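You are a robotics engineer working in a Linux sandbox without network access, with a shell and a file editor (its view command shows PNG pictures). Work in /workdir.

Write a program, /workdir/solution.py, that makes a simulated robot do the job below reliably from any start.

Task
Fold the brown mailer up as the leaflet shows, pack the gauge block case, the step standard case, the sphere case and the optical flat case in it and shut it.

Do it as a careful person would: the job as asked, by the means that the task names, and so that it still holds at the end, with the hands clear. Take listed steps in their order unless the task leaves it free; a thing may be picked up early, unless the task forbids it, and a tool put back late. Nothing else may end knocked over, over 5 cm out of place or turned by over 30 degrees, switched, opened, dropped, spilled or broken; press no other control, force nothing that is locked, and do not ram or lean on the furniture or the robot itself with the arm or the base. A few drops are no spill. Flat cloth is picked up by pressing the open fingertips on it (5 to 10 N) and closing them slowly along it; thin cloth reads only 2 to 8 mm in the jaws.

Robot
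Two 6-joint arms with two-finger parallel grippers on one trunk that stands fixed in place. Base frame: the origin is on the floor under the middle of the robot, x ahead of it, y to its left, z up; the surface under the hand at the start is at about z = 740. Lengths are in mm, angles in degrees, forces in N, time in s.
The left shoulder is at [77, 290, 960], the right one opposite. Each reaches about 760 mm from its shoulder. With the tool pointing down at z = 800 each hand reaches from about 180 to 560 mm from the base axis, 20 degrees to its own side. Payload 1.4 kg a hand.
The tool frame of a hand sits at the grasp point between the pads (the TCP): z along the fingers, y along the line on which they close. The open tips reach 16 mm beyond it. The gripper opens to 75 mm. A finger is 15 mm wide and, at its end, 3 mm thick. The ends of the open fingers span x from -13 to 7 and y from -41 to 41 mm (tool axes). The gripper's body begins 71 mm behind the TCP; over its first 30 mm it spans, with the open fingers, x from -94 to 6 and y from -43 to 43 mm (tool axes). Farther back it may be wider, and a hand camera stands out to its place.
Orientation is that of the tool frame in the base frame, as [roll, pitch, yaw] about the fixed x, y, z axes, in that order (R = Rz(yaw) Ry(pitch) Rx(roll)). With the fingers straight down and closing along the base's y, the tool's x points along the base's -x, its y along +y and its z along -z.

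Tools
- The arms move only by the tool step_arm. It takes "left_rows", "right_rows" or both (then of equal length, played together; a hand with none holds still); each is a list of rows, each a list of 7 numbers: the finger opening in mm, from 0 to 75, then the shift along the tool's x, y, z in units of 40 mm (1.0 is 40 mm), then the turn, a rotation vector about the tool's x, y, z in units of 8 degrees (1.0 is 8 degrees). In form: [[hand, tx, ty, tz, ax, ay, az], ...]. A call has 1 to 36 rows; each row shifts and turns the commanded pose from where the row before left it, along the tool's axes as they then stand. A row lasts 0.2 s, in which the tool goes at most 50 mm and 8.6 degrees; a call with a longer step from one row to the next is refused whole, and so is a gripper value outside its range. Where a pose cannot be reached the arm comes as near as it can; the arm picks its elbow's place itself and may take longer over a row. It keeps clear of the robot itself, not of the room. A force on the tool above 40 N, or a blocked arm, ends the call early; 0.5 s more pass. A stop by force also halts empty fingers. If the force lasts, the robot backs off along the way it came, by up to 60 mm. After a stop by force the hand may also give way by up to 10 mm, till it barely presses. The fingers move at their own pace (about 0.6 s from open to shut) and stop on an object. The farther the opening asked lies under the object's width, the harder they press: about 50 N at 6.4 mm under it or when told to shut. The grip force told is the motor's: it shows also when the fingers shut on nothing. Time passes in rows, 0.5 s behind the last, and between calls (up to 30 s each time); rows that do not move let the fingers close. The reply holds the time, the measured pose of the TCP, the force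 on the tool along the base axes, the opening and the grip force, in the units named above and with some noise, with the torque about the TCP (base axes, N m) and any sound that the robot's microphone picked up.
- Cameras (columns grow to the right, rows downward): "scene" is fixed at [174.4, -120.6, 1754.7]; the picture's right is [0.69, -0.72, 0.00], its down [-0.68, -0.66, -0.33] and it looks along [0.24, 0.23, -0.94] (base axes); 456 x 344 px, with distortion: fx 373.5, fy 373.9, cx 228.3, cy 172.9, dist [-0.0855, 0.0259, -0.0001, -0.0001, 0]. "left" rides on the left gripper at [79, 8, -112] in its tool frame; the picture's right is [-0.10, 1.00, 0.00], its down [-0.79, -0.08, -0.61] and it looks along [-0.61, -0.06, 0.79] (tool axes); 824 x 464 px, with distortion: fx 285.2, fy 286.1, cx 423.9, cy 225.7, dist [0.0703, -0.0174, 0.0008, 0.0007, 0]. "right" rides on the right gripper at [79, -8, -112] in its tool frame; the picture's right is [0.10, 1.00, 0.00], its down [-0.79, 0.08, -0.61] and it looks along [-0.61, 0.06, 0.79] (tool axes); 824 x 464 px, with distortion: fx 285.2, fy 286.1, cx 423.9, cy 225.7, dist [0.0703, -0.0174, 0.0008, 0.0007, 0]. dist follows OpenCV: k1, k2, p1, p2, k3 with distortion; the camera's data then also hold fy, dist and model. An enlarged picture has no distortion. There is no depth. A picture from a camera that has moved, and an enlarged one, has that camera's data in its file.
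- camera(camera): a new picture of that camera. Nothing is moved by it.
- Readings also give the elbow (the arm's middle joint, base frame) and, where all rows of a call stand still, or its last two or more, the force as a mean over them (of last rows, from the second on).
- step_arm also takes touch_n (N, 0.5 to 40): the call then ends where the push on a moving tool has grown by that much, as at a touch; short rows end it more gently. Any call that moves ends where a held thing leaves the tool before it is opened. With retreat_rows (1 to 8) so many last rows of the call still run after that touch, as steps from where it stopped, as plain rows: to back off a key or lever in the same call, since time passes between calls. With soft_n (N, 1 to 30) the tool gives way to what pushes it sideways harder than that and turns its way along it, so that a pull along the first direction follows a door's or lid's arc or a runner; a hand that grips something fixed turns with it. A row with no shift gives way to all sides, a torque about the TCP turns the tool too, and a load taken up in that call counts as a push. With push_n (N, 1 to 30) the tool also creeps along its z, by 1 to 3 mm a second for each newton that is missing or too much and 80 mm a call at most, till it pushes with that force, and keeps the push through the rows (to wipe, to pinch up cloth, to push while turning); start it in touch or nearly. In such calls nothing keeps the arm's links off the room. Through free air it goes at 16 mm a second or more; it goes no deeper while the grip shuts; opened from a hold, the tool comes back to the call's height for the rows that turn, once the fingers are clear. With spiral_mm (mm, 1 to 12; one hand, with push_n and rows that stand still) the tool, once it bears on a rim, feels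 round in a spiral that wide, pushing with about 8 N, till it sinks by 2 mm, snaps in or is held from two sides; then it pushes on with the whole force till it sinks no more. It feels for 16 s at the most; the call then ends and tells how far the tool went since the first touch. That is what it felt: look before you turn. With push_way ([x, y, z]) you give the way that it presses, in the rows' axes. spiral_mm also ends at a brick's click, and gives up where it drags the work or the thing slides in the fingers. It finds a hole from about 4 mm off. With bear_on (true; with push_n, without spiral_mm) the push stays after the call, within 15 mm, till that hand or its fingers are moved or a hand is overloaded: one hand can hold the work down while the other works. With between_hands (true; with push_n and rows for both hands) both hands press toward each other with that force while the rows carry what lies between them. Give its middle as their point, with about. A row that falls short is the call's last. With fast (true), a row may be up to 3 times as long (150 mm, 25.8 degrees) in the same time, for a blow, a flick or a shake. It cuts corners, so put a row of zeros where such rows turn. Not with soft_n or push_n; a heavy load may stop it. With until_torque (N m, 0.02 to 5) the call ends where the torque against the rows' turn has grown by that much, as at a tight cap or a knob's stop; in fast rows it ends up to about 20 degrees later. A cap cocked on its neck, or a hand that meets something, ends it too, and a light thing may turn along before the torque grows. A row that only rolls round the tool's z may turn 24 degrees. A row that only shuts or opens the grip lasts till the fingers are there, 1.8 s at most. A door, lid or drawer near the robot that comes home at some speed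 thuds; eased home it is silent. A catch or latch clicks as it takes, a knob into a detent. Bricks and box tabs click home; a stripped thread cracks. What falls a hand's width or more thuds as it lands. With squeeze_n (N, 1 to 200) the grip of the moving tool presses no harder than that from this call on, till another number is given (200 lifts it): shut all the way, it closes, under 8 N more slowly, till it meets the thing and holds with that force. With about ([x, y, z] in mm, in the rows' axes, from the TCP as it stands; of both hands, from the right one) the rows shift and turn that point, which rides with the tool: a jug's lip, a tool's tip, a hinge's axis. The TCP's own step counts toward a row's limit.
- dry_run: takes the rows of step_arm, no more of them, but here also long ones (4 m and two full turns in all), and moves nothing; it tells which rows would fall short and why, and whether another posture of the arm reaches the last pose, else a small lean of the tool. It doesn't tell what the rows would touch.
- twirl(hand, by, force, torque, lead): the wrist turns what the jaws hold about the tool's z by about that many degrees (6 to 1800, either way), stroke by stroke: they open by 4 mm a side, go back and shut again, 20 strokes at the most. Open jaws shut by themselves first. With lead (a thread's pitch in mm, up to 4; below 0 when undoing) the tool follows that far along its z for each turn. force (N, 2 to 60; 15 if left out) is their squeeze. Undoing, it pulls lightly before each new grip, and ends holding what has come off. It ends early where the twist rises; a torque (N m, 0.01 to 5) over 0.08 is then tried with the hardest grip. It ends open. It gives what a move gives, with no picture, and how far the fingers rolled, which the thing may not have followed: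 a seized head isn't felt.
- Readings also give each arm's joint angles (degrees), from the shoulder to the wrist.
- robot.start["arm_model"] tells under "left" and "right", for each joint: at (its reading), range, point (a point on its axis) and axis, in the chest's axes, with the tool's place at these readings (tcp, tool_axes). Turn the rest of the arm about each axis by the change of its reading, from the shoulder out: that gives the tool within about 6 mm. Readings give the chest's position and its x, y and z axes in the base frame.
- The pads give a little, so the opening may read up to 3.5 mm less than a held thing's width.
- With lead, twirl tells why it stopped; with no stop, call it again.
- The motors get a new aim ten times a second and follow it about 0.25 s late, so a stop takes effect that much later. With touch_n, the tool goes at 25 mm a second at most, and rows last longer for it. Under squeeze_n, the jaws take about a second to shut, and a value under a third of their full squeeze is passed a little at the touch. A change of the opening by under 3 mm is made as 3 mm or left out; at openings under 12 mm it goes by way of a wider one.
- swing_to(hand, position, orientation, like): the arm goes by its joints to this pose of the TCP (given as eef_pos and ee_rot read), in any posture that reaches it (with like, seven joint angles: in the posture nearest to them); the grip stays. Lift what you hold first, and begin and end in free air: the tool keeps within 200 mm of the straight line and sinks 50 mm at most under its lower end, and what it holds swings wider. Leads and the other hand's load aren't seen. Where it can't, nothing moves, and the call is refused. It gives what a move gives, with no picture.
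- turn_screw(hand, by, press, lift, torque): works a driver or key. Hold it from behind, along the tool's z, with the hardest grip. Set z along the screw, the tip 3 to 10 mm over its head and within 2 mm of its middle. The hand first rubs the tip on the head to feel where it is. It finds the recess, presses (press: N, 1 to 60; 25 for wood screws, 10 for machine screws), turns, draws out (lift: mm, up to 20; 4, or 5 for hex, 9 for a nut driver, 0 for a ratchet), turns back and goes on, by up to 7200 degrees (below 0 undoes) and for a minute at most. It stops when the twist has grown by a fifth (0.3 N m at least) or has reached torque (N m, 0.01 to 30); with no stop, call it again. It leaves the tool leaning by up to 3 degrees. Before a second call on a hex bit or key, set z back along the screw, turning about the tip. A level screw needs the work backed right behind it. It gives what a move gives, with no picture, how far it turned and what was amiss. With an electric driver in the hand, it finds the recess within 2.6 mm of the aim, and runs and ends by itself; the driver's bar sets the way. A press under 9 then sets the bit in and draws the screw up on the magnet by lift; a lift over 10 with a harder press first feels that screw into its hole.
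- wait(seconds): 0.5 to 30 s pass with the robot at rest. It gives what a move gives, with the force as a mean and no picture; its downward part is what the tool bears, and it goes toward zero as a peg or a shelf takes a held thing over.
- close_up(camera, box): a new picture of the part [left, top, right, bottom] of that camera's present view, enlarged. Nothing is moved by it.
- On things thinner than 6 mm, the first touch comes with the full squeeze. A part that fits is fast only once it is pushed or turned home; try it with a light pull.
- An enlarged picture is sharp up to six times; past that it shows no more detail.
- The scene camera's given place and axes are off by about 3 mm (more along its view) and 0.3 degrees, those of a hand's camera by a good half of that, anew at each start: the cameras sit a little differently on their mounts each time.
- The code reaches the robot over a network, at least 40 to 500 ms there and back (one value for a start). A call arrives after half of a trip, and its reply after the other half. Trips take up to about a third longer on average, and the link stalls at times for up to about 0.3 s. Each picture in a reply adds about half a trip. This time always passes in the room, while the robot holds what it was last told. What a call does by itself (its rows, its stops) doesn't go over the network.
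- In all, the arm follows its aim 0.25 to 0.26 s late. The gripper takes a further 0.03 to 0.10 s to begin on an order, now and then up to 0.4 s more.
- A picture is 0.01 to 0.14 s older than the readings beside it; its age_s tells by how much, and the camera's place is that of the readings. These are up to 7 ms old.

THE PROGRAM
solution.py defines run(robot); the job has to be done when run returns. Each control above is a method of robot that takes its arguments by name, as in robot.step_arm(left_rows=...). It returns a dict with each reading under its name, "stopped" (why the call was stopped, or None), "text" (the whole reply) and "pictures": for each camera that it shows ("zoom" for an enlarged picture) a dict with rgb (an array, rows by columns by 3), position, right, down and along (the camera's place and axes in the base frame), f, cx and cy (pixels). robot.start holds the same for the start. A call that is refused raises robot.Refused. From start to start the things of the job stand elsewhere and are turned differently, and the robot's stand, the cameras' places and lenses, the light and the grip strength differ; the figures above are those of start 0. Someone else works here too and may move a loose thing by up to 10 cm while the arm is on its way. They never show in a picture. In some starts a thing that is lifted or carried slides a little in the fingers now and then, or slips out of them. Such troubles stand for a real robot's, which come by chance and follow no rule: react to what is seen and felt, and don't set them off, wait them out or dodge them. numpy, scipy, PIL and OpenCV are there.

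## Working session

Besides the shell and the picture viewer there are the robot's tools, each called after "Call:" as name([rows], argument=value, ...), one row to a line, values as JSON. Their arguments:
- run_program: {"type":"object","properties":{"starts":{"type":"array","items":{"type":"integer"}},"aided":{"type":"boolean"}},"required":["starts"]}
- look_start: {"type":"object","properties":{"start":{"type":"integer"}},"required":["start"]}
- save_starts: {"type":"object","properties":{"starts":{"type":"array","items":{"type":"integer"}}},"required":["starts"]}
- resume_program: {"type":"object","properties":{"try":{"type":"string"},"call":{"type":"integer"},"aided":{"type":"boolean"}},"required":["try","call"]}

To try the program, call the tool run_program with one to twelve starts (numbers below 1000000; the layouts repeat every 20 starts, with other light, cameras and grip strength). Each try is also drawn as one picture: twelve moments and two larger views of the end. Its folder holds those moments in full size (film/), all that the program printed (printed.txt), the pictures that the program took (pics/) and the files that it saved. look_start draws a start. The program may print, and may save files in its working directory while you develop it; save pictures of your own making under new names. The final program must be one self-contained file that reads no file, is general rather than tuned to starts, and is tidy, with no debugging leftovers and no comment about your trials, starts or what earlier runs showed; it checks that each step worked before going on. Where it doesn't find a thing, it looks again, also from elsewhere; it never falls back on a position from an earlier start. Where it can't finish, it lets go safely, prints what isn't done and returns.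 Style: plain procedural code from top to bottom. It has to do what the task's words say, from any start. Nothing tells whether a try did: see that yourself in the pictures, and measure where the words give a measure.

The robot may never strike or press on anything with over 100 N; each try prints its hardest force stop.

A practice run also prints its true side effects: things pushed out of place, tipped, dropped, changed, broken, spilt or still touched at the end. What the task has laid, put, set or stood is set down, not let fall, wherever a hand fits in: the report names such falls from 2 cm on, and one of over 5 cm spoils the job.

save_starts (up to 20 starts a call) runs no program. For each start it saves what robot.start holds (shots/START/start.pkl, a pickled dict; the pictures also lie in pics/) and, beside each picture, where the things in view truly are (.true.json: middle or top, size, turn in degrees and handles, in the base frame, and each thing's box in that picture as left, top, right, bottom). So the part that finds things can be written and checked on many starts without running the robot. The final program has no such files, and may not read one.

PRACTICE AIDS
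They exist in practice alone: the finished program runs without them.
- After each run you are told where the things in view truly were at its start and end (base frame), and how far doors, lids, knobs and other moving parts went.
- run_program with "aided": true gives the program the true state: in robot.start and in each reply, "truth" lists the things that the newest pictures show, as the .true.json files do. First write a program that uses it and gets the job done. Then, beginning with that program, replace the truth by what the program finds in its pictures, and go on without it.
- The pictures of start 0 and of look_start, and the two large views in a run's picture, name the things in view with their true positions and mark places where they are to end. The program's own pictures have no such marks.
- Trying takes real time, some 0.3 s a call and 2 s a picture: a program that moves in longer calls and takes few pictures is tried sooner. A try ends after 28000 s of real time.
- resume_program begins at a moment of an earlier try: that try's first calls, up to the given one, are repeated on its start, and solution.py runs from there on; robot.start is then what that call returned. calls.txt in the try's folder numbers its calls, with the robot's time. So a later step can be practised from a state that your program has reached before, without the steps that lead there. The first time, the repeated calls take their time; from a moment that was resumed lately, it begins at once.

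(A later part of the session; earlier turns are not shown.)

```bash
cd /workdir; cat dev/p1.py; cat dev/p4.py
```

```text
"""Folds the brown mailer, packs the four cases in it and shuts it.

Frames: the world is the base frame with the table top at z = TABLE. The mailer's frame lies on the table under the
middle of its floor: u runs toward the lid, v to the left and w up. Lengths are in mm and angles in degrees.
"""
from types import SimpleNamespace

import cv2
import numpy as np
from scipy.optimize import least_squares
from scipy.spatial.transform import Rotation

TABLE = 740.0
HANDS = ('left', 'right')
SIGN = {'left': 1, 'right': -1}
OTHER = {'left': 'right', 'right': 'left'}
UP = np.array([0.0, 0.0, 1.0])

job = SimpleNamespace()


class Unfinished(Exception):
    """A step did not work, and the job cannot go on."""


# ---------------------------------------------------------------- poses

def unit(v):
    v = np.asarray(v, float)
    return v / np.linalg.norm(v)


def pose(p, R=np.eye(3)):
    T = np.eye(4)
    T[:3, :3], T[:3, 3] = R, p
    return T


def invert(T):
    return pose(-T[:3, :3].T @ T[:3, 3], T[:3, :3].T)


def turn(axis, degrees):
    x, y, z = axis
    c, s = np.cos(np.radians(degrees)), np.sin(np.radians(degrees))
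    k = 1 - c
    return np.array([[c + x * x * k, x * y * k - z * s, x * z * k + y * s],
                     [y * x * k + z * s, c + y * y * k, y * z * k - x * s],
                     [z * x * k - y * s, z * y * k + x * s, c + z * z * k]])


def turn_of(vector):
    """The rotation of a rotation vector in degrees."""
    return cv2.Rodrigues(np.radians(np.asarray(vector, float)))[0]


def vector_of(R):
    return np.degrees(Rotation.from_matrix(R).as_rotvec())


def carry(T, X):
    return np.asarray(X, float) @ T[:3, :3].T + T[:3, 3]


def nudge(T, d):
    """T shifted and turned a little along its own axes."""
    return T @ pose(d[:3], turn_of(d[3:]))


def blend(A, B, s):
    return pose(A[:3, 3] * (1 - s) + B[:3, 3] * s, A[:3, :3] @ turn_of(vector_of(A[:3, :3].T @ B[:3, :3]) * s))


def apart(A, B):
    return np.linalg.norm(A[:3, 3] - B[:3, 3]), np.linalg.norm(vector_of(A[:3, :3].T @ B[:3, :3]))


def on_table(x, y, yaw):
    return pose([x, y, TABLE], turn(UP, yaw))


def attitude(yaw=0.0, pitch=0.0, roll=0.0):
    """Fingers down; pitch points them away from the camera's side, roll toward the tool's +y."""
    return turn(UP, yaw) @ turn((1, 0, 0), roll) @ turn((0, 1, 0), -pitch) @ np.diag([-1.0, 1.0, -1.0])


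def tool_at(place, R, point=(0, 0, 16)):
    """The tool pose that puts a point of the tool at a place."""
    return pose(np.asarray(place, float) - R @ np.asarray(point, float), R)


# ---------------------------------------------------------------- arms

JOINTS = [0, 1, 3, 4, 5, 6]
STIFFNESS = np.radians([80.0, 80.0, 80.0, 10.0, 10.0, 10.0])     # N m a degree
FRICTION_LAG = np.array([0.1, 0.32, 0.19, 0.15, 0.25, 0.2])      # degrees
# The ways in which an arm differs from its readings: joint zeros, tool mount, base mount and sag under its weight.
USUAL_ERRORS = np.r_[np.zeros(16), 1.3, 0.0, 0.067, 0.0, 0.5, 0.72]
ERROR_SPREAD = np.r_[1, 1, 1, 2, 2, 2, 2, 2, 2, 0.4, 0.4, 1, 8, 8, 3, 0.5, 0.7, 1.2, 0.015, 0.02, 0.12, 0.15]


def make_arm(start, hand):
    model, chest = start['arm_model'][hand], np.array(start['chest position'])
    U, _, V = np.linalg.svd(np.array(model['tool_axes']).T)
    arm = SimpleNamespace(
        at=np.array(model['at'])[JOINTS], limits=np.array(model['range'])[JOINTS],
        points=np.array(model['point'])[JOINTS] + chest, axes=np.array([unit(model['axis'][j]) for j in JOINTS]),
        tool=pose(np.array(model['tcp']) + chest, U @ V), errors=USUAL_ERRORS.copy(), bias=np.zeros(6),
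        lag=np.zeros(6), seat=np.eye(4), grip=0, command=read_pose(start, hand),
        load=np.zeros(6), flex=np.zeros(6), views=[], adrift=False)
    arm.q = solve(arm, arm.command, arm.at)[0]
    arm.aim = true_pose(arm, arm.q)
    return arm


def read_pose(reply, hand):
    return pose(reply[hand + '_eef_pos'], Rotation.from_euler('xyz', reply[hand + '_ee_rot'], degrees=True).as_matrix())


def chain(arm, q):
    """The tool's pose as the motors tell it, with every joint's axis and a point on it."""
    R, p, axes, points = np.eye(3), np.zeros(3), [], []
    for axis, point, angle in zip(arm.axes, arm.points, q - arm.at):
        axes.append(R @ axis)
        points.append(R @ point + p)
        Q = turn(axis, angle)
        R, p = R @ Q, p + R @ (point - Q @ point)
    return pose(p, R) @ arm.tool, np.array(axes), np.array(points)


def jacobian(axes, points, place):
    return np.vstack([np.cross(axes, place - points).T, axes.T])


def weight_torques(arm, q):
    T, axes, points = chain(arm, q)
    centres = np.array([points[0], points[1:3].mean(0), points[2:4].mean(0), points[4], points[5],
                        carry(T, [-44, 0, -85])])
    masses = np.array([0, 1.2, 1.0, 0.45, 0.35, 0.7])
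    beyond = np.cumsum(masses[::-1])[::-1, None]
    levers = np.cumsum((centres * masses[:, None])[::-1], 0)[::-1] - points * beyond
    return (levers[:, 0] * axes[:, 1] - levers[:, 1] * axes[:, 0]) * 0.00981


def true_pose(arm, q, errors=None, torques=None):
    """Where the tool truly is at these joint readings."""
    e = arm.errors if errors is None else errors
    torques = weight_torques(arm, q) if torques is None else torques
    T = nudge(chain(arm, q + e[:6] + np.r_[0, e[18:22], 0] * torques)[0], e[6:12])
    middle = pose([400, 0, TABLE])
    return invert(nudge(middle, e[12:18]) @ invert(middle)) @ T


def solve(arm, T, q):
    """Joint readings for a pose as the motors tell it, and how far they fall short."""
    scale = np.array([1, 1, 1, 150, 150, 150.0])
    for _ in range(40):
        F, axes, points = chain(arm, q)
        miss = np.r_[T[:3, 3] - F[:3, 3], np.radians(vector_of(T[:3, :3] @ F[:3, :3].T))] * scale
        if np.abs(miss).max() < 0.03:
            break
        J = jacobian(axes, points, F[:3, 3]) * scale[:, None]
        step = np.degrees(np.linalg.solve(J.T @ J + 25 * np.eye(6), J.T @ miss))
        q = np.clip(q + step * min(1, 25 / np.abs(step).max()), *arm.limits.T)
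    return q, np.linalg.norm(miss)


def solve_true(arm, T, q):
    """Joint readings at which the tool truly lies at T, and how far they fall short."""
    for _ in range(3):
        before = q
        q, short = solve(arm, T @ invert(true_pose(arm, q)) @ chain(arm, q)[0], q)
        if np.abs(q - before).max() < 3:
            break
    return q, short


def room_in_joints(hand, T):
    """How many degrees the joints have left at a pose; below zero where it is out of reach."""
    arm = job.arms[hand]
    q, short = solve_true(arm, T, np.array([25.0, 45, 80, 45, 90, 0]))
    return -short if short > 0.5 else min((q - arm.limits[:, 0]).min(), (arm.limits[:, 1] - q).min(), q[2] - 12)


def ease(hand, T):
    """How well a pose suits the arm: the room in its joints, or less where the hand comes near the trunk."""
    return min(room_in_joints(hand, T), (carry(T, [(98, 0, -121), (-44, 0, -230)])[:, 0].min() - 140) / 3)


def joints_now(hand):
    return solve(job.arms[hand], read_pose(job.reply, hand), np.array(job.reply[hand + '_joint angles'])[JOINTS])[0]


def where(hand):
    arm = job.arms[hand]
    return true_pose(arm, joints_now(hand) - arm.flex)


def command_for(arm, T, load):
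    """Moves the arm's plan on to T. Gives the pose to command so that it gets there, pressing with the load."""
    q = solve_true(arm, T, arm.q)[0]
    arm.lag = np.clip(arm.lag + (q - arm.q) / 0.5, -1, 1)
    arm.q, arm.aim = q, T
    _, axes, points = chain(arm, q)
    push = jacobian(axes, points, carry(T, load[3:]))[:3].T @ load[:3] / 1000
    arm.flex = push * np.r_[0, arm.errors[18:22], 0]
    return chain(arm, np.clip(q + arm.bias + arm.lag * FRICTION_LAG + push / STIFFNESS + arm.flex, *arm.limits.T))[0]


def row_between(A, B, grip):
    D = invert(A) @ B
    return [float(x) for x in np.r_[grip, D[:3, 3] / 40, vector_of(D[:3, :3]) / 8]]


def move(ways, step=30.0, **options):
    """Takes each hand through its list of stops, together. A stop is a pose, or a pose with a force and the point of
    the tool that is to exert it. Tells whether the hands got through without being stopped."""
    ways = {hand: way if isinstance(way, list) else [way] for hand, way in ways.items()}
    commands = {hand: [job.arms[hand].command] for hand in ways}
    for i in range(max(map(len, ways.values()))):
        legs = {}
        for hand, way in ways.items():
            arm, stop = job.arms[hand], way[min(i, len(way) - 1)]
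            T, load = (stop[0], np.r_[stop[1], stop[2]]) if isinstance(stop, tuple) else (stop, np.r_[0, 0, 0, arm.load[3:]])
            legs[hand] = arm.aim, T, np.r_[arm.load[:3], arm.load[3:] if arm.load[:3].any() else load[3:]], load
            arm.load = load
        count = 1
        for A, B, before, after in legs.values():
            far, turned = apart(A, B)
            count = max(count, int(np.ceil(max(far / step, turned / min(6.5, step / 2), np.linalg.norm(after[:3] - before[:3]) / min(5, step / 3)))))
        for hand, (A, B, before, after) in legs.items():
            for s in np.arange(1, count + 1) / count:
                commands[hand].append(command_for(job.arms[hand], blend(A, B, s), before + (after - before) * s))
    return play(commands, **options)


def play(commands, **options):
    """Sends the commanded poses as rows, cut to the length that a row may have."""
    hands = list(commands)
    poses = [[commands[hand][0] for hand in hands]]
    for i in range(1, len(commands[hands[0]])):
        pairs = [commands[hand][i - 1:i + 1] for hand in hands]
        count = int(max(max(apart(A, B)[0] / 48, apart(A, B)[1] / 8.3) for A, B in pairs)) + 1
        poses += [[blend(A, B, s) for A, B in pairs] for s in np.arange(1, count + 1) / count]
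    for first in range(0, len(poses) - 1, 36):
        part = poses[first:first + 37]
        rows = {hand + '_rows': [row_between(a[k], b[k], job.arms[hand].grip) for a, b in zip(part, part[1:])]
                for k, hand in enumerate(hands)}
        job.reply = job.robot.step_arm(**rows, **options)
        job.heard += job.reply.get('heard', '')
        for k, hand in enumerate(hands):
            job.arms[hand].command = part[-1][k]
        if job.reply['stopped'] or any('out of reach' in key for key in job.reply):
            for hand in HANDS if job.reply['stopped'] else hands:
                arm = job.arms[hand]
                arm.load, arm.flex, arm.adrift = np.zeros(6), np.zeros(6), True
                arm.command, arm.q, arm.aim = read_pose(job.reply, hand), joints_now(hand), where(hand)
            return False
    return True


def settle(*hands, within=1.0):
    """Works off what hands in free air lag behind their aims."""
    for _ in range(3):
        off = [hand for hand in hands if apart(where(hand), job.arms[hand].aim)[0] > within]
        if not off:
            break
        for hand in off:
            arm = job.arms[hand]
            miss = arm.q + arm.flex - joints_now(hand)
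            arm.bias = np.clip(arm.bias + 0.8 * miss, -1.2, 1.2)
            arm.lag = np.where(np.abs(miss) > 0.08, np.sign(miss), arm.lag)
        move({hand: job.arms[hand].aim for hand in off})


def set_grip(hand, opening, **options):
    arm = job.arms[hand]
    arm.grip = opening
    return play({hand: [arm.command, arm.command]}, **options)


def resync(hand):
    """After a stop the commanded pose is known only roughly: commands it anew, in free air."""
    arm = job.arms[hand]
    if arm.adrift:
        try:
            angles = Rotation.from_matrix(arm.command[:3, :3]).as_euler('xyz', degrees=True)
            job.reply = job.robot.swing_to(hand=hand, position=arm.command[:3, 3].tolist(), orientation=angles.tolist(),
                                           like=job.reply[hand + '_joint angles'])
            arm.adrift, arm.bias = False, np.zeros(6)
        except job.robot.Refused:
            pass


# ---------------------------------------------------------------- working on the mailer

TIP, HEEL = (0, 0, 16), (5, 0, 16)
BACK_WALL_PLACE, FRONT_WALL_PLACE, BOX_PLACE = on_table(345, -22, 2), on_table(430, -42, 9), on_table(390, 0, 0)


def cs(degrees):
    return np.cos(np.radians(degrees)), np.sin(np.radians(degrees))


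def angle_of(crease):
    return job.angles.get(crease, 0.0)


def at(hand, place, yaw=0, pitch=0, roll=0, point=TIP, force=None):
    """A stop in the mailer's frame. It is told as for the left hand, and mirrored for the right one."""
    s = SIGN[hand]
    mirror = np.array([1.0, s, 1.0])
    T = job.M @ tool_at(place * mirror, attitude(s * yaw, pitch, s * roll), point * mirror)
    return T if force is None else (T, job.M[:3, :3] @ (force * mirror), point * mirror)


def shifted(T, by):
    return pose(T[:3, 3] + by, T[:3, :3])


def ready(hand):
    return at(hand, (-40, 200, 130), -70, 20)


def lookout(hand):
    return tool_at([job.M[0, 3] - 30, job.M[1, 3] + SIGN[hand] * 215, TABLE + 205], attitude(-15 * SIGN[hand], 5))


def lift(*hands, by=100):
    """Takes the load off the hands and raises them."""
    aims = {hand: job.arms[hand].aim for hand in hands}
    move({hand: [T, shifted(T, by * UP)] for hand, T in aims.items()})


def survey(*loose, hands=HANDS):
    """Looks at the mailer from the sides, and fits its pose and its creases. The loose ones were just worked on."""
    for hand in hands:
        job.arms[hand].grip = 0
    for attempt in range(3):
        move({hand: [shifted(lookout(hand), (40 * attempt, 0, 0))] * 2 for hand in hands}, step=40)
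        for hand in hands:
            resync(hand)
        views, expected = [look(hand) for hand in hands], (job.M, job.angles)
        fit_mailer(views, loose)
        if disagreement(views) > 0.06:
            job.M, job.angles = expected
            search_mailer(views, 120, 40)
            fit_mailer(views, loose if attempt == 0 else tuple(dict.fromkeys([*loose, *job.angles])))
        if disagreement(views) < 0.06 + 0.02 * attempt:
            return
        job.M, job.angles = expected
    raise Unfinished('the mailer was lost from sight, or is out of shape')


def hold(hand, u, v, yaw=-80, pitch=25, roll=0, force=20, brace=0):
    """Pins the card to the table with the fingertips."""
    move({hand: [at(hand, (u, v, w), yaw, pitch, roll, HEEL) for w in (100, 30, 14)]})
    settle(hand, within=2)
    move({hand: [at(hand, (u, v, 3), yaw, pitch, roll, HEEL, (0, 0, -f)) for f in (0, 2)]}, step=3)
    move({hand: at(hand, (u, v, 3), yaw, pitch, roll, HEEL, (0, -brace, -force))}, step=12)


def hold_floor(hand, force, brace=0):
    job.arms[hand].grip = 0
    hold(hand, -14, 33, 0, 27, -15, force, brace)


def drag(goal):
    """Slides the mailer toward a pose on the table, with two fingertips on one of its side flaps."""
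    seats = [(hand, v, yaw) for hand in HANDS for v, yaw in ((180, -90), (178, -60), (172, -30))]
    shift = goal @ invert(job.M)
    hand, v, yaw = max(seats, key=lambda s: min(ease(s[0], D @ at(s[0], (0, s[1], 3), s[2], 22)) for D in (np.eye(4), shift)))
    job.arms[hand].grip = 70
    hold(hand, 0, v, yaw, 22, force=10)
    aim = job.arms[hand].aim
    pull = 3 * unit((shift @ aim - aim)[:3, 3] + 1e-6)
    seat = invert(job.M) @ aim
    move({hand: [(blend(job.M, goal, s) @ seat, pull * (s < 1) - 10 * UP, HEEL) for s in (0, 0.3, 0.6, 0.9, 1, 1)]}, step=15)
    job.M = blend(job.M, goal, 0.85)
    lift(hand)


def bring_to(goal):
    """Slides the mailer to where the arms can work on it."""
    for _ in range(6):
        far, turned = apart(job.M, goal)
        if far < 12 and turned < 4:
            return
        drag(blend(job.M, goal, min(1.2, 1 + 10 / max(far, 1))))
        survey()
    if apart(job.M, goal)[0] > 25:
        raise Unfinished('the mailer does not slide')


def pry(hand, u, edge, crease, angles, pitch=0):
    """Pushes the outer pad against the card's edge and lifts it by friction, round a crease that runs along u."""
    def spot(v, w, force=None):
        return at(hand, (u, v, w), 0, pitch * (1 + min(w, 40) / 50), -10, (pitch / 5, 37.5, 16), force)

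    job.arms[hand].grip = 75
    move({hand: [spot(edge + 12, 120), spot(edge + 8, 45), spot(edge + 8, 45)]})
    if not glance(hand):
        return False
    move({hand: [spot(edge + 6, 25), spot(edge + 6, 10)]})
    settle(hand)
    move({hand: [spot(edge + 6, 0), spot(edge + 6, 0, (0, 0, -4))]}, step=3)
    way = [spot(edge, 0, (0, -f, -4)) for f in (2, 4, 6, 8, 8, 8)]
    for c, s in map(cs, angles):
        way.append(spot(crease + (edge - crease) * c, (edge - crease) * s, (0, -5 * c - s, c - 5 * s)))
    move({hand: way})
    job.robot.wait(seconds=5)
    return True


# ---------------------------------------------------------------- the front and the back wall

def on_ear(wall, angle, ear, slant, camera, press=None):
    """The stop at which the left fingers lie in the plane of a wall's left ear, slanted toward the wall's crease.
    The camera is on the crease's side (1) or on the far side (-1)."""
    out, (c, s) = PANELS[wall][2][0], cs(slant)
    x, z = camera * np.array([-out * c, s, 0]), np.array([-out * s, -c, 0])
    radius = 35 if slant * camera > 0 else 25
    frame = job.M @ panel_frames({wall: angle, f'left {wall} ear': ear})[f'left {wall} ear']
    T = frame @ tool_at((out * (54 + radius), 110, THICK / 2), np.c_[x, np.cross(z, x), z])
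    return T if press is None else (T, -press * UP, carry(invert(T) @ job.M, (out * 50, 80, 0)))


def beside(T, v, w):
    return shifted(T, job.M[:3, :3] @ (0, v, w))


def grip_ear(T, dip):
    """Scoops an ear up with the lower finger and takes it by its faces. Tells whether the ear is in the jaws."""
    job.arms['left'].grip = 36
    move({'left': [blend(beside(T, 50, 70), ready('left'), 0.25), beside(T, 45, 8 - dip)]})
    settle('left')
    move({'left': [beside(T, 38, -dip), beside(T, 6, -dip), beside(T, 0, 1), beside(T, 0, 1)]}, step=10)
    set_grip('left', 0, squeeze_n=200)
    return job.reply['left_opening'] > 1.2


def let_go_ear():
    T = job.arms['left'].aim
    move({'left': T})
    set_grip('left', 30)
    move({'left': [beside(T, 40, 8), blend(beside(T, 60, 70), ready('left'), 0.25), ready('left')]})


def start_wall(wall):
    """Pries the left ear of a flat wall up, and lifts the wall by it so far that it stays off the table."""
    out, ear = PANELS[wall][2][0], f'left {wall} ear'
    low, swung = ((0, 1), 54) if wall == 'back' else ((30, -1), 62)
    job.arms['right'].grip = 0
    hold('right', out * 77, 70)
    if angle_of(ear) < 14:
        if not pry('left', out * 77, 134, 85, (5, 10, 15, 22, 30, 40, 50, 55)):
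            lift(*HANDS)
            return
        move({'left': at('left', (out * 77, 150, 60), 0, 0, -10, (0, 37.5, 16))})
    gripped = grip_ear(on_ear(wall, 0, 52, *low), 3)
    lift('right')
    move({'right': ready('right')}, step=40)
    if gripped:
        move({'left': [on_ear(wall, angle, 52, *low, 5) for angle in (0, 10, 20, 30, 40, 50, swung, swung)]})
        job.robot.wait(seconds=10)
        move({'left': [on_ear(wall, angle, 42, *low, 3) for angle in (45, 35, 30)]})
        job.angles.update({wall: 28, ear: 30})
    let_go_ear()


def swing_wall(wall):
    """Takes a wall by its left ear and folds it far over, so that it springs back to upright."""
    ear, rest = f'left {wall} ear', angle_of(wall)
    bent = 35 if rest < 45 else angle_of(ear)

    def swing(*angles):
        move({'left': [on_ear(wall, angle, np.interp(angle, (rest, 90, 150), (bent, 0, -14)), 28, 1,
                              np.interp(angle, (21, 150), (5, 8))) for angle in angles]})

    move({hand: ready(hand) for hand in HANDS}, step=40)
    if grip_ear(on_ear(wall, rest, bent, 28, 1), 0):
        swing(rest, *[angle for angle in (45, 70) if angle > rest], 90, 110, 130, 143, 143)
        job.robot.wait(seconds=10)
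        swing(130, 110, 100, 92)
        job.angles.update({wall: 76, ear: 0})
    let_go_ear()


def raise_wall(wall, place):
    for _ in range(6):
        if angle_of(wall) > 66:
            return
        bring_to(place)
        (start_wall if angle_of(wall) < 14 else swing_wall)(wall)
        survey(wall, f'left {wall} ear')
    raise Unfinished(f'the {wall} wall does not stand')


# ---------------------------------------------------------------- the ears

def behind_ear(hand, wall, ear, push=True):
    """The stop at which the fingertips bear on the outer face of an ear."""
    out = PANELS[wall][2][0]
    frame = panel_frames({wall: 82, f'left {wall} ear': ear})[f'left {wall} ear']
    radius, height, pitch, roll = [np.interp(ear, (0, 45, 90, 160), values) for values in
                                   ((40, 38, 35, 34), (31, 26, 18, 14), (52, 49, 46, 45), (18, 22, 22, 22))]
    force = frame[:3, 2] * (0.4 + ear / 200) if push else None
    return at(hand, carry(frame, (out * (54 + height), 85 + radius, -3.5)), -90, pitch, out * roll, TIP, force)


def fold_ear(hand, wall):
    job.arms[hand].grip = 0
    first = shifted(behind_ear(hand, wall, 0, False), job.M[:3, 0] * PANELS[wall][2][0] * 23)
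    side = job.M[:3, 1] * SIGN[hand]
    move({hand: [blend(shifted(first, 50 * side + 70 * UP), ready(hand), 0.25), shifted(first, 30 * side + 8 * UP), first]})
    move({hand: [behind_ear(hand, wall, ear) for ear in (0, 22, 45, 67, 90, 110, 130, 155, 155)]}, step=15)
    job.robot.wait(seconds=10)
    move({hand: [behind_ear(hand, wall, ear, ear > 120) for ear in (150, 130, 110, 90, 70)]}, step=20)
    move({hand: shifted(job.arms[hand].aim, 50 * side + 70 * UP)})
    job.angles[f'{hand} {wall} ear'] = 88


def nudge_front(hand):
    """Pushes the front wall upright from outside."""
    def spot(u, w, force=None):
        return at(hand, (u, 55, w), -35, 35, 0, TIP, force)

    job.arms[hand].grip = 0
    move({hand: [spot(-95, 110), spot(-90, 38)]})
    move({hand: [spot(-70, 38, (0.5, 0, 0)), spot(-61, 38, (1.5, 0, 0)), spot(-61, 38, (1.5, 0, 0))]}, step=10)
    move({hand: [spot(-90, 38), spot(-95, 110)]})


def nudge_back(hand):
    """Pulls the back wall upright by the lid's far end."""
    def spot(u, v, w=183):
        return at(hand, (u, v, w), -90, 55)

    lean = 54 + 185 / np.tan(np.radians(angle_of('back')))
    job.arms[hand].grip = 75
    move({hand: [spot(lean - 20, 170, 200), spot(lean, 110), spot(lean, 50)]})
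    move({hand: [spot(-15, 50), spot(-15, 50)]}, step=20)
    move({hand: [spot(62, 50), spot(62, 110), spot(30, 170, 200)]})


def fold_ears():
    for hand in HANDS:
        bring_to(BOX_PLACE)
        hold_floor(OTHER[hand], 14)
        move({hand: ready(hand)}, step=40)
        for wall in ('front', 'back'):
            fold_ear(hand, wall)
        if hand == 'right':
            move({hand: ready(hand)}, step=40)
            nudge_back(hand)
            move({hand: ready(hand)}, step=40)
            nudge_front(hand)
        lift(OTHER[hand])
        survey('front', 'back', hand + ' front ear', hand + ' back ear')


# ---------------------------------------------------------------- the side walls

def by_side(hand, v, w, roll, inward=0, down=0, finger=1, u=-18):
    """The stop at which the outer fingertip (1), the inner one (-1) or the point between them works on a side flap."""
    return at(hand, (u, v, w), 0, 26, roll, (4, finger * job.arms[hand].grip / 2, 16), (0, -inward, -down))


def round_side(hand, angle, radius, roll, along=0, finger=0):
    c, s = cs(angle)
    return by_side(hand, 88.2 + radius * c, 1.5 + radius * s, roll, along * s, -along * c, finger, -22)


def crease_side(hand):
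    """Pries a side flap up, pinches it at its root and creases the outer wall and the wall's top."""
    arm = job.arms[hand]
    if not pry(hand, -8, 208, 150, (5, 10, 15, 22, 30, 45, 60, 75, 90), 15):
        return False
    move({hand: [by_side(hand, *s, u=-12) for s in ((185, 75, -10), (218, 60, -20), (215, 12, -25))]}, step=20)
    arm.grip = 44
    move({hand: [by_side(hand, 222, 10, -50, u=-22), by_side(hand, 188, 12, -50, u=-22), round_side(hand, 20, 100, -45, 1, 1),
                 round_side(hand, 45, 100, -35, 1, 1)]}, step=15)
    move({hand: round_side(hand, 45, 55, -35)}, step=15)
    arm.grip = 0
    move({hand: [round_side(hand, 45, 55, -35, 1.5)] * 6}, step=8, squeeze_n=25)
    pinched = 1.2 < job.reply[hand + '_opening'] < 6
    if pinched:
        move({hand: [round_side(hand, 60, 55, -20, 1.7), round_side(hand, 80, 55, -2, 1.7)]}, step=8)
        job.robot.wait(seconds=5)
        move({hand: [round_side(hand, *s) for s in ((60, 56, 0, 0), (40, 57, 3, -1), (20, 58, 8, -2))]}, step=8)
        move({hand: [by_side(hand, *s, 0, 3, 0, -22) for s in ((146, 5, 12), (145.5, 4, 20), (145.5, 4, 20))]}, step=8, squeeze_n=200)
        job.robot.wait(seconds=10)
    arm.grip = 25
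    move({hand: [by_side(hand, *s, finger=0) for s in ((145.5, 6, 15), (140, 40, 5), (135, 115, 0))[0 if pinched else 2:]]}, step=15)
    return pinched


def roll_side(hand):
    """Stands the outer wall up and rolls the flap over the ears into the box."""
    arm = job.arms[hand]
    arm.grip = 55
    move({hand: [by_side(hand, *s, -1) for s in ((175, 110, -30, 0, 0), (160, 76, -40, 0, 0), (120, 76, -40, 1, 0),
                                                 (90, 78, -40, 1.5, 0.5))]}, step=15)
    for v, w, roll, arm.grip, inward, down in ((116, 40, -40, 50, 2, 0.5), (100, 46, -40, 42, 2.5, 1), (89.7, 46, -40, 35, 2.5, 1),
                                               (89.7, 37, -36, 31, 2.5, 3), (89.7, 28, -20, 28, 2.5, 5), (89.7, 16, 0, 25, 2.5, 5)):
        move({hand: by_side(hand, v, w, roll, inward, down)}, step=8)


def lock_side(hand):
    """Pinches a rolled wall flat and presses its tabs into their slots. Tells whether they clicked."""
    def pinch(down, squeeze):
        move({hand: [by_side(hand, 84.8, 15, 0, 0, down, 0)] * 5}, step=8, squeeze_n=squeeze)

    job.heard = ''
    for squeeze, down in ((9, 18), (11, 22), (14, 26)):
        job.arms[hand].grip = 0
        pinch(0, 200)
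        pinch(-7, 200)
        pinch(0, 200)
        pinch(0, squeeze)
        pinch(down, squeeze)
        pinch(0, squeeze)
        if 'click' in job.heard:
            break
    set_grip(hand, 30, squeeze_n=200)
    lift(hand)
    return 'click' in job.heard


def fold_side(hand):
    hold_floor(OTHER[hand], 20, 3.5)
    if not crease_side(hand):
        raise Unfinished(f'the {hand} side flap was not caught')
    roll_side(hand)
    locked = lock_side(hand)
    lift(OTHER[hand])
    if not locked:
        raise Unfinished(f'the {hand} side wall did not lock')
    job.angles.update({hand + ' outer': 90, hand + ' top': 85, hand + ' inner': 95, 'front': 88, 'back': 88})
    survey('back')
```

```bash
cd /workdir; cat dev/p2.py
```

```text
# ---------------------------------------------------------------- the mailer's shape

THICK = 3.0


def both_sides(half):
    return half + [(u, -v) for u, v in half[::-1]]


def make_panels():
    """For each panel: its parent, a point of its crease, the way out from the crease and its outline in the blank."""
    panels = {
        'floor': (None, (0, 0), (1, 0), both_sides([(-54, 88.2), (54, 88.2)])),
        'front': ('floor', (-54, 0), (-1, 0),
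                  both_sides([(-100.3, 0.1), (-102.3, 6.3), (-106, 9.8), (-111.1, 11.2), (-111.1, 85), (-54, 85)])),
        'back': ('floor', (54, 0), (1, 0), both_sides([(54, 85), (112.2, 85)])),
        'lid': ('back', (112, 0), (1, 0), both_sides([(112.2, 77.3), (216.7, 77.3)])),
        'tuck': ('lid', (216.5, 0), (1, 0),
                 both_sides([(216.7, 72), (246, 72), (254.4, 70.3), (261.7, 65.4), (266.3, 58.4), (268.1, 50)]))}
    ear = [(57.3, 85), (57.3, 129.9), (61.3, 134), (93.4, 134), (107.5, 109.5), (109.2, 85)]
    paired = {
        'front ear': ('front', 85, [(-u, v) for u, v in ear]),
        'back ear': ('back', 85, ear),
        'outer': ('floor', 88.2, [(-53.8, 88.2), (-55.1, 95), (-55, 146.3), (55, 146.3), (55.1, 95), (53.8, 88.2)]),
        'top': ('outer', 146.3, [(-51, 146.3), (-50.5, 153), (50.5, 153), (51, 146.3)]),
        'inner': ('top', 153, [(-50.5, 153), (-47.7, 208), (-39, 208), (-36.6, 210.6), (-19.8, 210.6), (-17.3, 208),
                               (17.3, 208), (19.8, 210.6), (36.6, 210.6), (39, 208), (47.7, 208), (50.5, 153)]),
        'wing': ('lid', 77, [(115.1, 77.3), (115.9, 84.5), (119.5, 92.7), (125.3, 100.5), (134.4, 109.2),
                             (147.5, 118.6), (159, 125.3), (192.5, 125.3), (209.9, 77.3)])}
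    for side, s in SIGN.items():
        for name, (parent, v, outline) in paired.items():
            panels[side + ' ' + name] = (parent if parent in panels else side + ' ' + parent, (0, s * v), (0, s),
                                         [(a, s * b) for a, b in outline])
    return panels


def make_rim():
    """Points along the rim of every panel: their places, the rim's direction there and the panel's number."""
    places, ways, owners = [], [], []
    for k, name in enumerate(NAMES):
        corners = np.array(PANELS[name][3], float)
        for a, b in zip(corners, np.roll(corners, -1, 0)):
            count = int(np.linalg.norm(b - a) / 5)
            for s in (np.arange(count) + 0.5) / max(count, 1):
                places.append([*(a + (b - a) * s), 0])
                ways.append([*unit(b - a), 0])
                owners.append(k)
    return np.array(places), np.array(ways), np.array(owners)


def make_outline(name):
    corners = np.array(PANELS[name][3], float)
    return np.vstack([np.linspace(a, b, max(1, int(np.linalg.norm(b - a) / 15)), endpoint=False)
                      for a, b in zip(corners, np.roll(corners, -1, 0))])


PANELS = make_panels()
NAMES = list(PANELS)
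RIM, RIM_WAY, RIM_OWNER = make_rim()
OUTLINES = [make_outline(name) for name in NAMES]
OUTLINE = np.vstack([np.c_[outline, np.full(len(outline), THICK / 2)] for outline in OUTLINES])
OUTLINE_OWNER = np.repeat(np.arange(len(NAMES)), [len(outline) for outline in OUTLINES])


def panel_frames(angles):
    """Where each panel's flat coordinates go, in the mailer's frame, at these crease angles."""
    frames = {'floor': np.eye(4)}
    for name in NAMES[1:]:
        parent, crease, out, _ = PANELS[name]
        R, c = turn((out[1], -out[0], 0), angles.get(name, 0.0)), np.array([*crease, THICK / 2])
        frames[name] = frames[parent] @ pose(c - R @ c, R)
    return frames


# ---------------------------------------------------------------- pictures

def camera_pose(picture):
    U, _, V = np.linalg.svd(np.array([picture['right'], picture['down'], picture['along']], float).T)
    return pose(picture['position'], U @ V)


def to_pixels(picture, X):
    """Pixels of points given in the camera's frame."""
    depth = np.maximum(X[..., 2], 1e-3)
    x, y = X[..., 0] / depth, X[..., 1] / depth
    if 'dist' in picture:
        k1, k2, p1, p2, _ = picture['dist']
        r2 = np.minimum(x * x + y * y, 3.5)
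        g = 1 + k1 * r2 + k2 * r2 * r2
        x, y = x * g + 2 * p1 * x * y + p2 * (r2 + 2 * x * x), y * g + p1 * (r2 + 2 * y * y) + 2 * p2 * x * y
    return np.clip(np.stack([picture['f'] * x + picture['cx'], picture.get('fy', picture['f']) * y + picture['cy']], -1),
                   -5000, 5000)


def sample(image, pixels):
    return cv2.remap(image, pixels[..., 0].astype(np.float32), pixels[..., 1].astype(np.float32), cv2.INTER_LINEAR,
                     borderMode=cv2.BORDER_REPLICATE)


def fill_hull(image, pixels, value=1):
    cv2.fillConvexPoly(image, cv2.convexHull(np.round(pixels * 8).astype(np.int32)), value, shift=3)


def hand_shape(opening):
    """The corners of the two fingers and of the gripper's body, in the tool's frame."""
    finger = ((-6, 16, 3), (-22, -8, 8), (-52, -35, 18), (-90, -62, 27))
    fingers = [[(x, s * (opening / 2 + y), z) for far, z, thick in finger for x in (far, 6) for y in (0, thick)] for s in (1, -1)]
    return fingers + [[(x, y, z) for x in (-94, 10) for y in (-54, 54) for z in (-60, -100)]]


def make_view(camera, picture, C, hidden):
    """A picture with its camera's pose and its colours, taken against those of the table top."""
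    image = cv2.GaussianBlur(picture['rgb'].astype(np.float32), (0, 0), 0.8) + 2
    logs = np.log(image)
    warm, green, light = logs[..., 0] - logs[..., 2], logs[..., 1] - (logs[..., 0] + logs[..., 2]) / 2, image.mean(2)
    if camera not in job.tints:
        bright = light > 0.6 * np.percentile(light, 85)
        table = bright & (warm < np.percentile(warm[bright], 8) + 0.1)
        job.tints[camera] = [np.median(colour[table]) for colour in (warm, green, light)]
    warm, green, light = warm - job.tints[camera][0], green - job.tints[camera][1], light / job.tints[camera][2] * ~hidden
    card = (warm > 0.47) & (np.abs(green) < 0.14) & (light > 0.15)
    bare = (warm < 0.4) & (light > 0.5)
    evidence = cv2.resize(card.astype(np.float32) - bare, None, fx=0.25, fy=0.25, interpolation=cv2.INTER_AREA)
    return SimpleNamespace(picture=picture, C=C, warm=warm, green=green, light=light, card=card, bare=bare, evidence=evidence)


def look(camera):
    picture = job.robot.camera(camera=camera)['pictures'][camera]
    hidden = np.zeros(picture['rgb'].shape[:2], np.uint8)
    if camera == 'scene':
        return make_view(camera, picture, camera_pose(picture), hidden > 0)
    mount = invert(read_pose(job.reply, camera)) @ camera_pose(picture) @ job.arms[camera].seat
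    for part in hand_shape(job.reply[camera + '_opening']):
        fill_hull(hidden, to_pixels(picture, carry(invert(mount), part)))
    view = make_view(camera, picture, where(camera) @ mount, cv2.dilate(hidden, np.ones((9, 9), np.uint8)) > 0)
    view.mount = mount
    return view


def climb(score, start, steps, halvings):
    """Searches from start for the highest score, in ever smaller steps along each axis."""
    x, best = np.array(start, float), score(np.array(start, float))
    for scale in 0.5 ** np.arange(halvings + 1):
        for _ in range(8):
            before = best
            for step in np.vstack([np.diag(steps), -np.diag(steps)]) * scale:
                value = score(x + step)
                if value > best:
                    x, best = x + step, value
            if best == before:
                break
    return x, best


# ---------------------------------------------------------------- finding the mailer

def silhouette(picture, frames):
    """The rim points on the mailer's outline, for panel frames in the camera's frame: their flat places, panels,
    pixels and outward normals."""
    rows, columns = picture['rgb'].shape[:2]
    mask = np.zeros((rows, columns), np.uint8)
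    for T, outline in zip(frames, OUTLINES):
        for w in (0, THICK / 2, THICK):
            X = carry(T, np.c_[outline, np.full(len(outline), w)])
            if (X[:, 2] > 10).sum() > 2:
                cv2.fillPoly(mask, [np.round(to_pixels(picture, X[X[:, 2] > 10]) * 8).astype(np.int32)], 1, shift=3)
    middle = RIM + [0, 0, THICK / 2]
    X = placed(frames, middle, RIM_OWNER)
    pixels = to_pixels(picture, X)
    along = to_pixels(picture, placed(frames, middle + RIM_WAY, RIM_OWNER)) - pixels
    size = np.linalg.norm(along, axis=1)
    normals = np.c_[along[:, 1], -along[:, 0]] / np.maximum(size, 1e-6)[:, None]
    ok = ((X[:, 2] > 30) & (np.hypot(X[:, 0], X[:, 1]) < 1.7 * X[:, 2]) & (pixels > 5).all(1)
          & (pixels < [columns - 6, rows - 6]).all(1) & (size > 0.25 * picture['f'] / np.maximum(X[:, 2], 1)))
    rise = ((to_pixels(picture, placed(frames, RIM + [0, 0, THICK], RIM_OWNER)) - pixels) * normals).sum(1)
    ahead, behind = [sample(mask, (pixels + s * (np.abs(rise) + 2.5)[:, None] * normals)[None])[0] for s in (1, -1)]
    ok &= ahead != behind
    outward = np.where(ahead < behind, 1, -1)
    places = np.c_[RIM[:, :2], np.where(rise * outward > 0, THICK, 0)]
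    return (places[ok], RIM_OWNER[ok], to_pixels(picture, placed(frames, places, RIM_OWNER))[ok],
            (normals * outward[:, None])[ok])


def placed(frames, places, owners):
    return np.einsum('nij,nj->ni', frames[owners, :3, :3], places) + frames[owners, :3, 3]


def find_edges(view, pixels, normals, reach):
    """How far along each normal the card gives way to a lit background, and whether it does."""
    s = np.arange(-reach - 3, reach + 3.01, 0.5)
    line = pixels[:, None] + s[None, :, None] * normals[:, None]
    warm, light, green = sample(view.warm, line), sample(view.light, line), sample(view.green, line)
    inside, outside, slope, s = warm[:, :-12], warm[:, 12:], warm[:, 4:-8] - warm[:, 8:-4], s[6:-6]
    ok = (inside > 0.4) & (outside < 0.4) & (inside - outside > 0.25) & (light[:, 12:] > 0.45) & (green[:, :-12] > -0.14)
    k = np.clip(np.argmax(np.where(ok, slope * (1 - 0.4 * np.abs(s) / reach), -1), 1), 1, len(s) - 2)
    i = np.arange(len(pixels))
    a, b, c = slope[i, k - 1], slope[i, k], slope[i, k + 1]
    return s[k] + 0.5 * np.clip(0.5 * (a - c) / np.minimum(a - 2 * b + c, -1e-4), -1, 1), ok[i, k] & (b > 0.13)


def frames_of(M, angles):
    return M @ np.array(list(panel_frames(angles).values()))


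def align(views, frames_at, start, spread, reaches):
    """Lays the outline on the card's edges. frames_at gives the panels' frames in each camera for a set of numbers,
    which are expected within spread of zero. Gives the numbers, how sure each is and the edges' misses."""
    x, doubt, misses = np.array(start, float), np.array(spread, float), np.zeros(0)
    for reach in reaches:
        edges = []
        for view, frames in zip(views, frames_at(x)):
            places, owners, pixels, normals = silhouette(view.picture, frames)
            off, ok = find_edges(view, pixels, normals, reach) if len(pixels) else (np.zeros(0), np.zeros(0, bool))
            edges.append((places[ok], owners[ok], normals[ok], ((pixels * normals).sum(1) + off)[ok]))

        def misses_at(x):
            return np.concatenate([(to_pixels(view.picture, placed(frames, places, owners)) * normals).sum(1) - goal
                                   for view, frames, (places, owners, normals, goal) in zip(views, frames_at(x), edges)])

        misses = misses_at(x)
        J = np.array([misses_at(x + d) - misses for d in np.eye(len(x)) * 0.01]).T / 0.01
        for _ in range(4):
            weight = 1 / (1 + (misses * 4 / reach) ** 2) / (0.4 + reach / 8) ** 2
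            covariance = np.linalg.inv(J.T @ (J * weight[:, None]) + np.diag(np.power(spread, -2.0)))
            step = -covariance @ (J.T @ (weight * misses) + x / np.square(spread))
            x, misses, doubt = x + step, misses + J @ step, np.sqrt(np.diag(covariance))
    return x, doubt, misses


def covered(view, frames):
    """The part of a view's evidence that the mailer covers."""
    pixels = to_pixels(view.picture, placed(invert(view.C) @ frames, OUTLINE, OUTLINE_OWNER))
    mask = np.zeros(view.evidence.shape, np.uint8)
    for outline in np.split(np.round((pixels - 1.5) * 2).astype(np.int32), np.cumsum([len(o) for o in OUTLINES[:-1]])):
        cv2.fillPoly(mask, [outline], 1, shift=3)
    return mask


def agreement(views, M, angles):
    frames = frames_of(M, angles)
    return sum(view.evidence[covered(view, frames) > 0].sum() for view in views)


def disagreement(views):
    """The share of the mailer, as it is believed to be, that the views contradict."""
    frames, wrong, seen = frames_of(job.M, job.angles), 0, 1
    for view in views:
        mask, spot = covered(view, frames), np.ones((3, 3), np.uint8)
        inside, around = view.evidence[cv2.erode(mask, spot) > 0], cv2.dilate(mask, spot, iterations=6) > cv2.dilate(mask, spot)
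        wrong += (inside < -0.5).sum() + (view.evidence[around] > 0.9).sum()
        seen += (inside > 0.5).sum()
    return wrong / seen if seen > 100 else 1.0


def moved(M, x):
    return M @ pose([x[0], x[1], 0], turn(UP, x[2]))


def search_mailer(views, reach, turns):
    """Tries places all round the one where the mailer was expected, and takes the best."""
    def score(x):
        return agreement(views, moved(job.M, x), job.angles)

    steps = np.arange(-reach, reach + 1, 40)
    tries = sorted(((u, v, yaw) for u in steps for v in steps for yaw in range(-turns, turns + 1, 20)), key=score)
    job.M = moved(job.M, max((climb(score, x, (16, 16, 8), 3) for x in tries[-4:]), key=lambda found: found[1])[0])


def fit_mailer(views, loose):
    """Fits the mailer's pose and creases to the views. The loose creases may be far from their expected angles."""
    names = list(dict.fromkeys([*loose, *job.angles]))
    expected = np.array([job.angles.get(name, 0.0) for name in names])
    spread = np.r_[30, 30, 15, [30 if name in loose else 4 for name in names], np.full(2 * len(views), 0.12)]
    count = 3 + len(names)

    def state(x):
        return moved(job.M, x), dict(zip(names, expected + x[3:]))

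    def score(x):
        return agreement(views, *state(x)) - 2 * np.square(x / spread[:len(x)]).sum()

    def frames_at(x):
        frames = frames_of(*state(x[:count]))
        return [invert(nudge(view.C, np.r_[0, 0, 0, tilt, 0])) @ frames for view, tilt in zip(views, x[count:].reshape(-1, 2))]

    x = np.zeros(count)
    for _ in range(2):
        x[:3] = climb(lambda shift: score(np.r_[shift, x[3:]]), x[:3], (8, 8, 4), 2)[0]
        for k in range(3, 3 + len(loose)):
            x[k] = max(np.arange(-10, 146, 5) - expected[k - 3], key=lambda a: score(np.r_[x[:k], a, x[k + 1:]]))
    x, doubt, _ = align(views, frames_at, np.r_[x, np.zeros(2 * len(views))], spread, (10, 6, 4, 3))
    job.M, job.angles = state(x[:count])
    job.doubt = dict(zip(names, doubt[3:]))


def glance(hand):
    """Corrects the mailer's pose by a picture from where the hand is. Tells whether it lies where it was thought to."""
    view = look(hand)
    x = align([view], lambda x: [invert(view.C) @ frames_of(moved(job.M, x), job.angles)], np.zeros(3), (2, 2, 0.4), (10, 6, 4))[0]
    job.M = moved(job.M, x)
    return disagreement([view]) < 0.1


# ---------------------------------------------------------------- calibration

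def place_camera(view):
    """The camera's pose as the outline of the flat blank shows it, or None."""
    frames = frames_of(job.M, {})
    _, _, pixels, normals = silhouette(view.picture, invert(view.C) @ frames)
    if len(pixels) < 60:
        return None
    steps = np.arange(-48, 49, 3.0)
    shifts = np.stack(np.meshgrid(steps, steps), -1).reshape(-1, 1, 2)
    card, bare = [cv2.GaussianBlur(mask.astype(np.float32), (0, 0), 3) for mask in (view.card, view.bare)]
    score = (sample(card, pixels - 6 * normals + shifts) * sample(bare, pixels + 6 * normals + shifts)).sum(1)
    dx, dy = np.degrees(shifts[np.argmax(score), 0] / view.picture['f']) * 0.85
    x, _, misses = align([view], lambda x: [invert(nudge(view.C, x)) @ frames], (0, 0, 0, dy, -dx, 0),
                         (20, 20, 20, 5, 5, 5), (16, 12, 8, 6, 4, 3))
    good = np.abs(misses) < 1
    return nudge(view.C, x) if good.sum() > 70 and good.mean() > 0.75 else None


def camera_shift(views):
    """How the camera sits off its told place, from where the tip of the shut fingers shows in these views."""
    tip = carry(invert(views[0].mount), (6, 0, 16))
    expected = to_pixels(views[0].picture, tip)
    grid = np.stack(np.meshgrid(np.arange(-120, 121), np.arange(-100, 161)), -1) / 8 + expected
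    grey = np.percentile([sample(view.picture['rgb'].mean(2).astype(np.float32), grid) for view in views], 70, axis=0)
    dark = grey < (np.median(grey[:20]) + np.percentile(grey[-40:], 10)) / 2
    top = np.argmax(dark.sum(1) > 24)
    off = np.array([grid[top + 24:top + 80][dark[top + 24:top + 80]][:, 0].mean(), grid[top, 0, 1]]) - expected
    return pose(np.r_[-off * tip[2] / views[0].picture['f'], 0]) if np.abs(off).max() < 9 else np.eye(4)


def parked(hand):
    return pose([300, SIGN[hand] * 300, 985], attitude())


def fit_errors(arm):
    """Fits the arm's errors to the poses that its camera saw. Gives each view's miss in mm."""
    torques = [weight_torques(arm, q) for q, _ in arm.views]

    def misses(x):
        errors = USUAL_ERRORS + x * ERROR_SPREAD
        offs = [invert(true_pose(arm, q, errors, t)) @ T for (q, T), t in zip(arm.views, torques)]
        return np.concatenate([np.r_[D[:3, 3] / 0.7, cv2.Rodrigues(D[:3, :3])[0].ravel() * 400] for D in offs] + [x * 0.5])

    found = least_squares(misses, (arm.errors - USUAL_ERRORS) / ERROR_SPREAD, loss='soft_l1', f_scale=2.0, max_nfev=30,
                          diff_step=1e-3)
    arm.errors = USUAL_ERRORS + found.x * ERROR_SPREAD
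    arm.aim = true_pose(arm, arm.q)
    return np.linalg.norm(found.fun[:-len(found.x)].reshape(-1, 6)[:, :3], axis=1) * 0.7


def calibrate(hand):
    """Looks at the flat blank from the postures that the job uses, and learns where the hand truly is."""
    arm, s = job.arms[hand], SIGN[hand]
    arm.views, arm.grip, views = [], 0, []
    stops = [(-20, 110, 170, 0, 10, 0), (-60, 170, 90, 10, 0, -20), (0, 170, 80, -60, 10, 0), (10, 150, 120, -85, 40, 10),
             (70, 120, 100, -100, 25, 0), (130, 60, 130, -70, 10, 15), (40, 0, 90, -30, 0, 20), (-30, -40, 110, -10, 25, -15),
             (-80, 10, 80, 20, 20, 0), (-60, 60, 70, -80, 30, -15), (0, 90, 70, -90, 0, 15), (20, 220, 195, -15, 5, 0)]
    for u, v, w, yaw, pitch, roll in stops:
        T = pose(job.M[:3, 3]) @ tool_at([u, s * v, w], attitude(s * yaw, pitch, s * roll))
        if ease(hand, T) < 3:
            continue
        move({hand: [T, T]}, step=40)
        views.append(look(hand))
        C = place_camera(views[-1])
        if C is not None:
            arm.views.append((joints_now(hand), C @ invert(views[-1].mount)))
            if len(arm.views) == 1:
                fit_errors(arm)
    move({hand: parked(hand)}, step=40)
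    if len(arm.views) < 5:
        return False
    shift, mount = camera_shift(views), views[0].mount
    arm.seat = arm.seat @ shift
    arm.views = [(q, T @ mount @ invert(mount @ shift)) for q, T in arm.views]
    return np.sort(fit_errors(arm))[-2] < 2.5


def find_blank(known=False):
    """Finds the flat blank and calibrates both arms on it. It has to lie still from the first picture to the last."""
    for _ in range(4):
        move({hand: [parked(hand)] * 2 for hand in HANDS}, step=40)
        if not known:
            job.M = on_table(400, 0, 0)
            views = [look(camera) for camera in (*HANDS, 'scene')]
            search_mailer(views, 200, 60)
            fit_mailer(views[2:], ())
        if all(calibrate(hand) for hand in HANDS):
            before = job.M
            move({'left': [parked('left')] * 2})
            fit_mailer([look('left')], ())
            if apart(before, job.M)[0] < 6 and apart(before, job.M)[1] < 1.5:
                job.M = before
                return
        known = False
    raise Unfinished('the flat mailer was not found')
```

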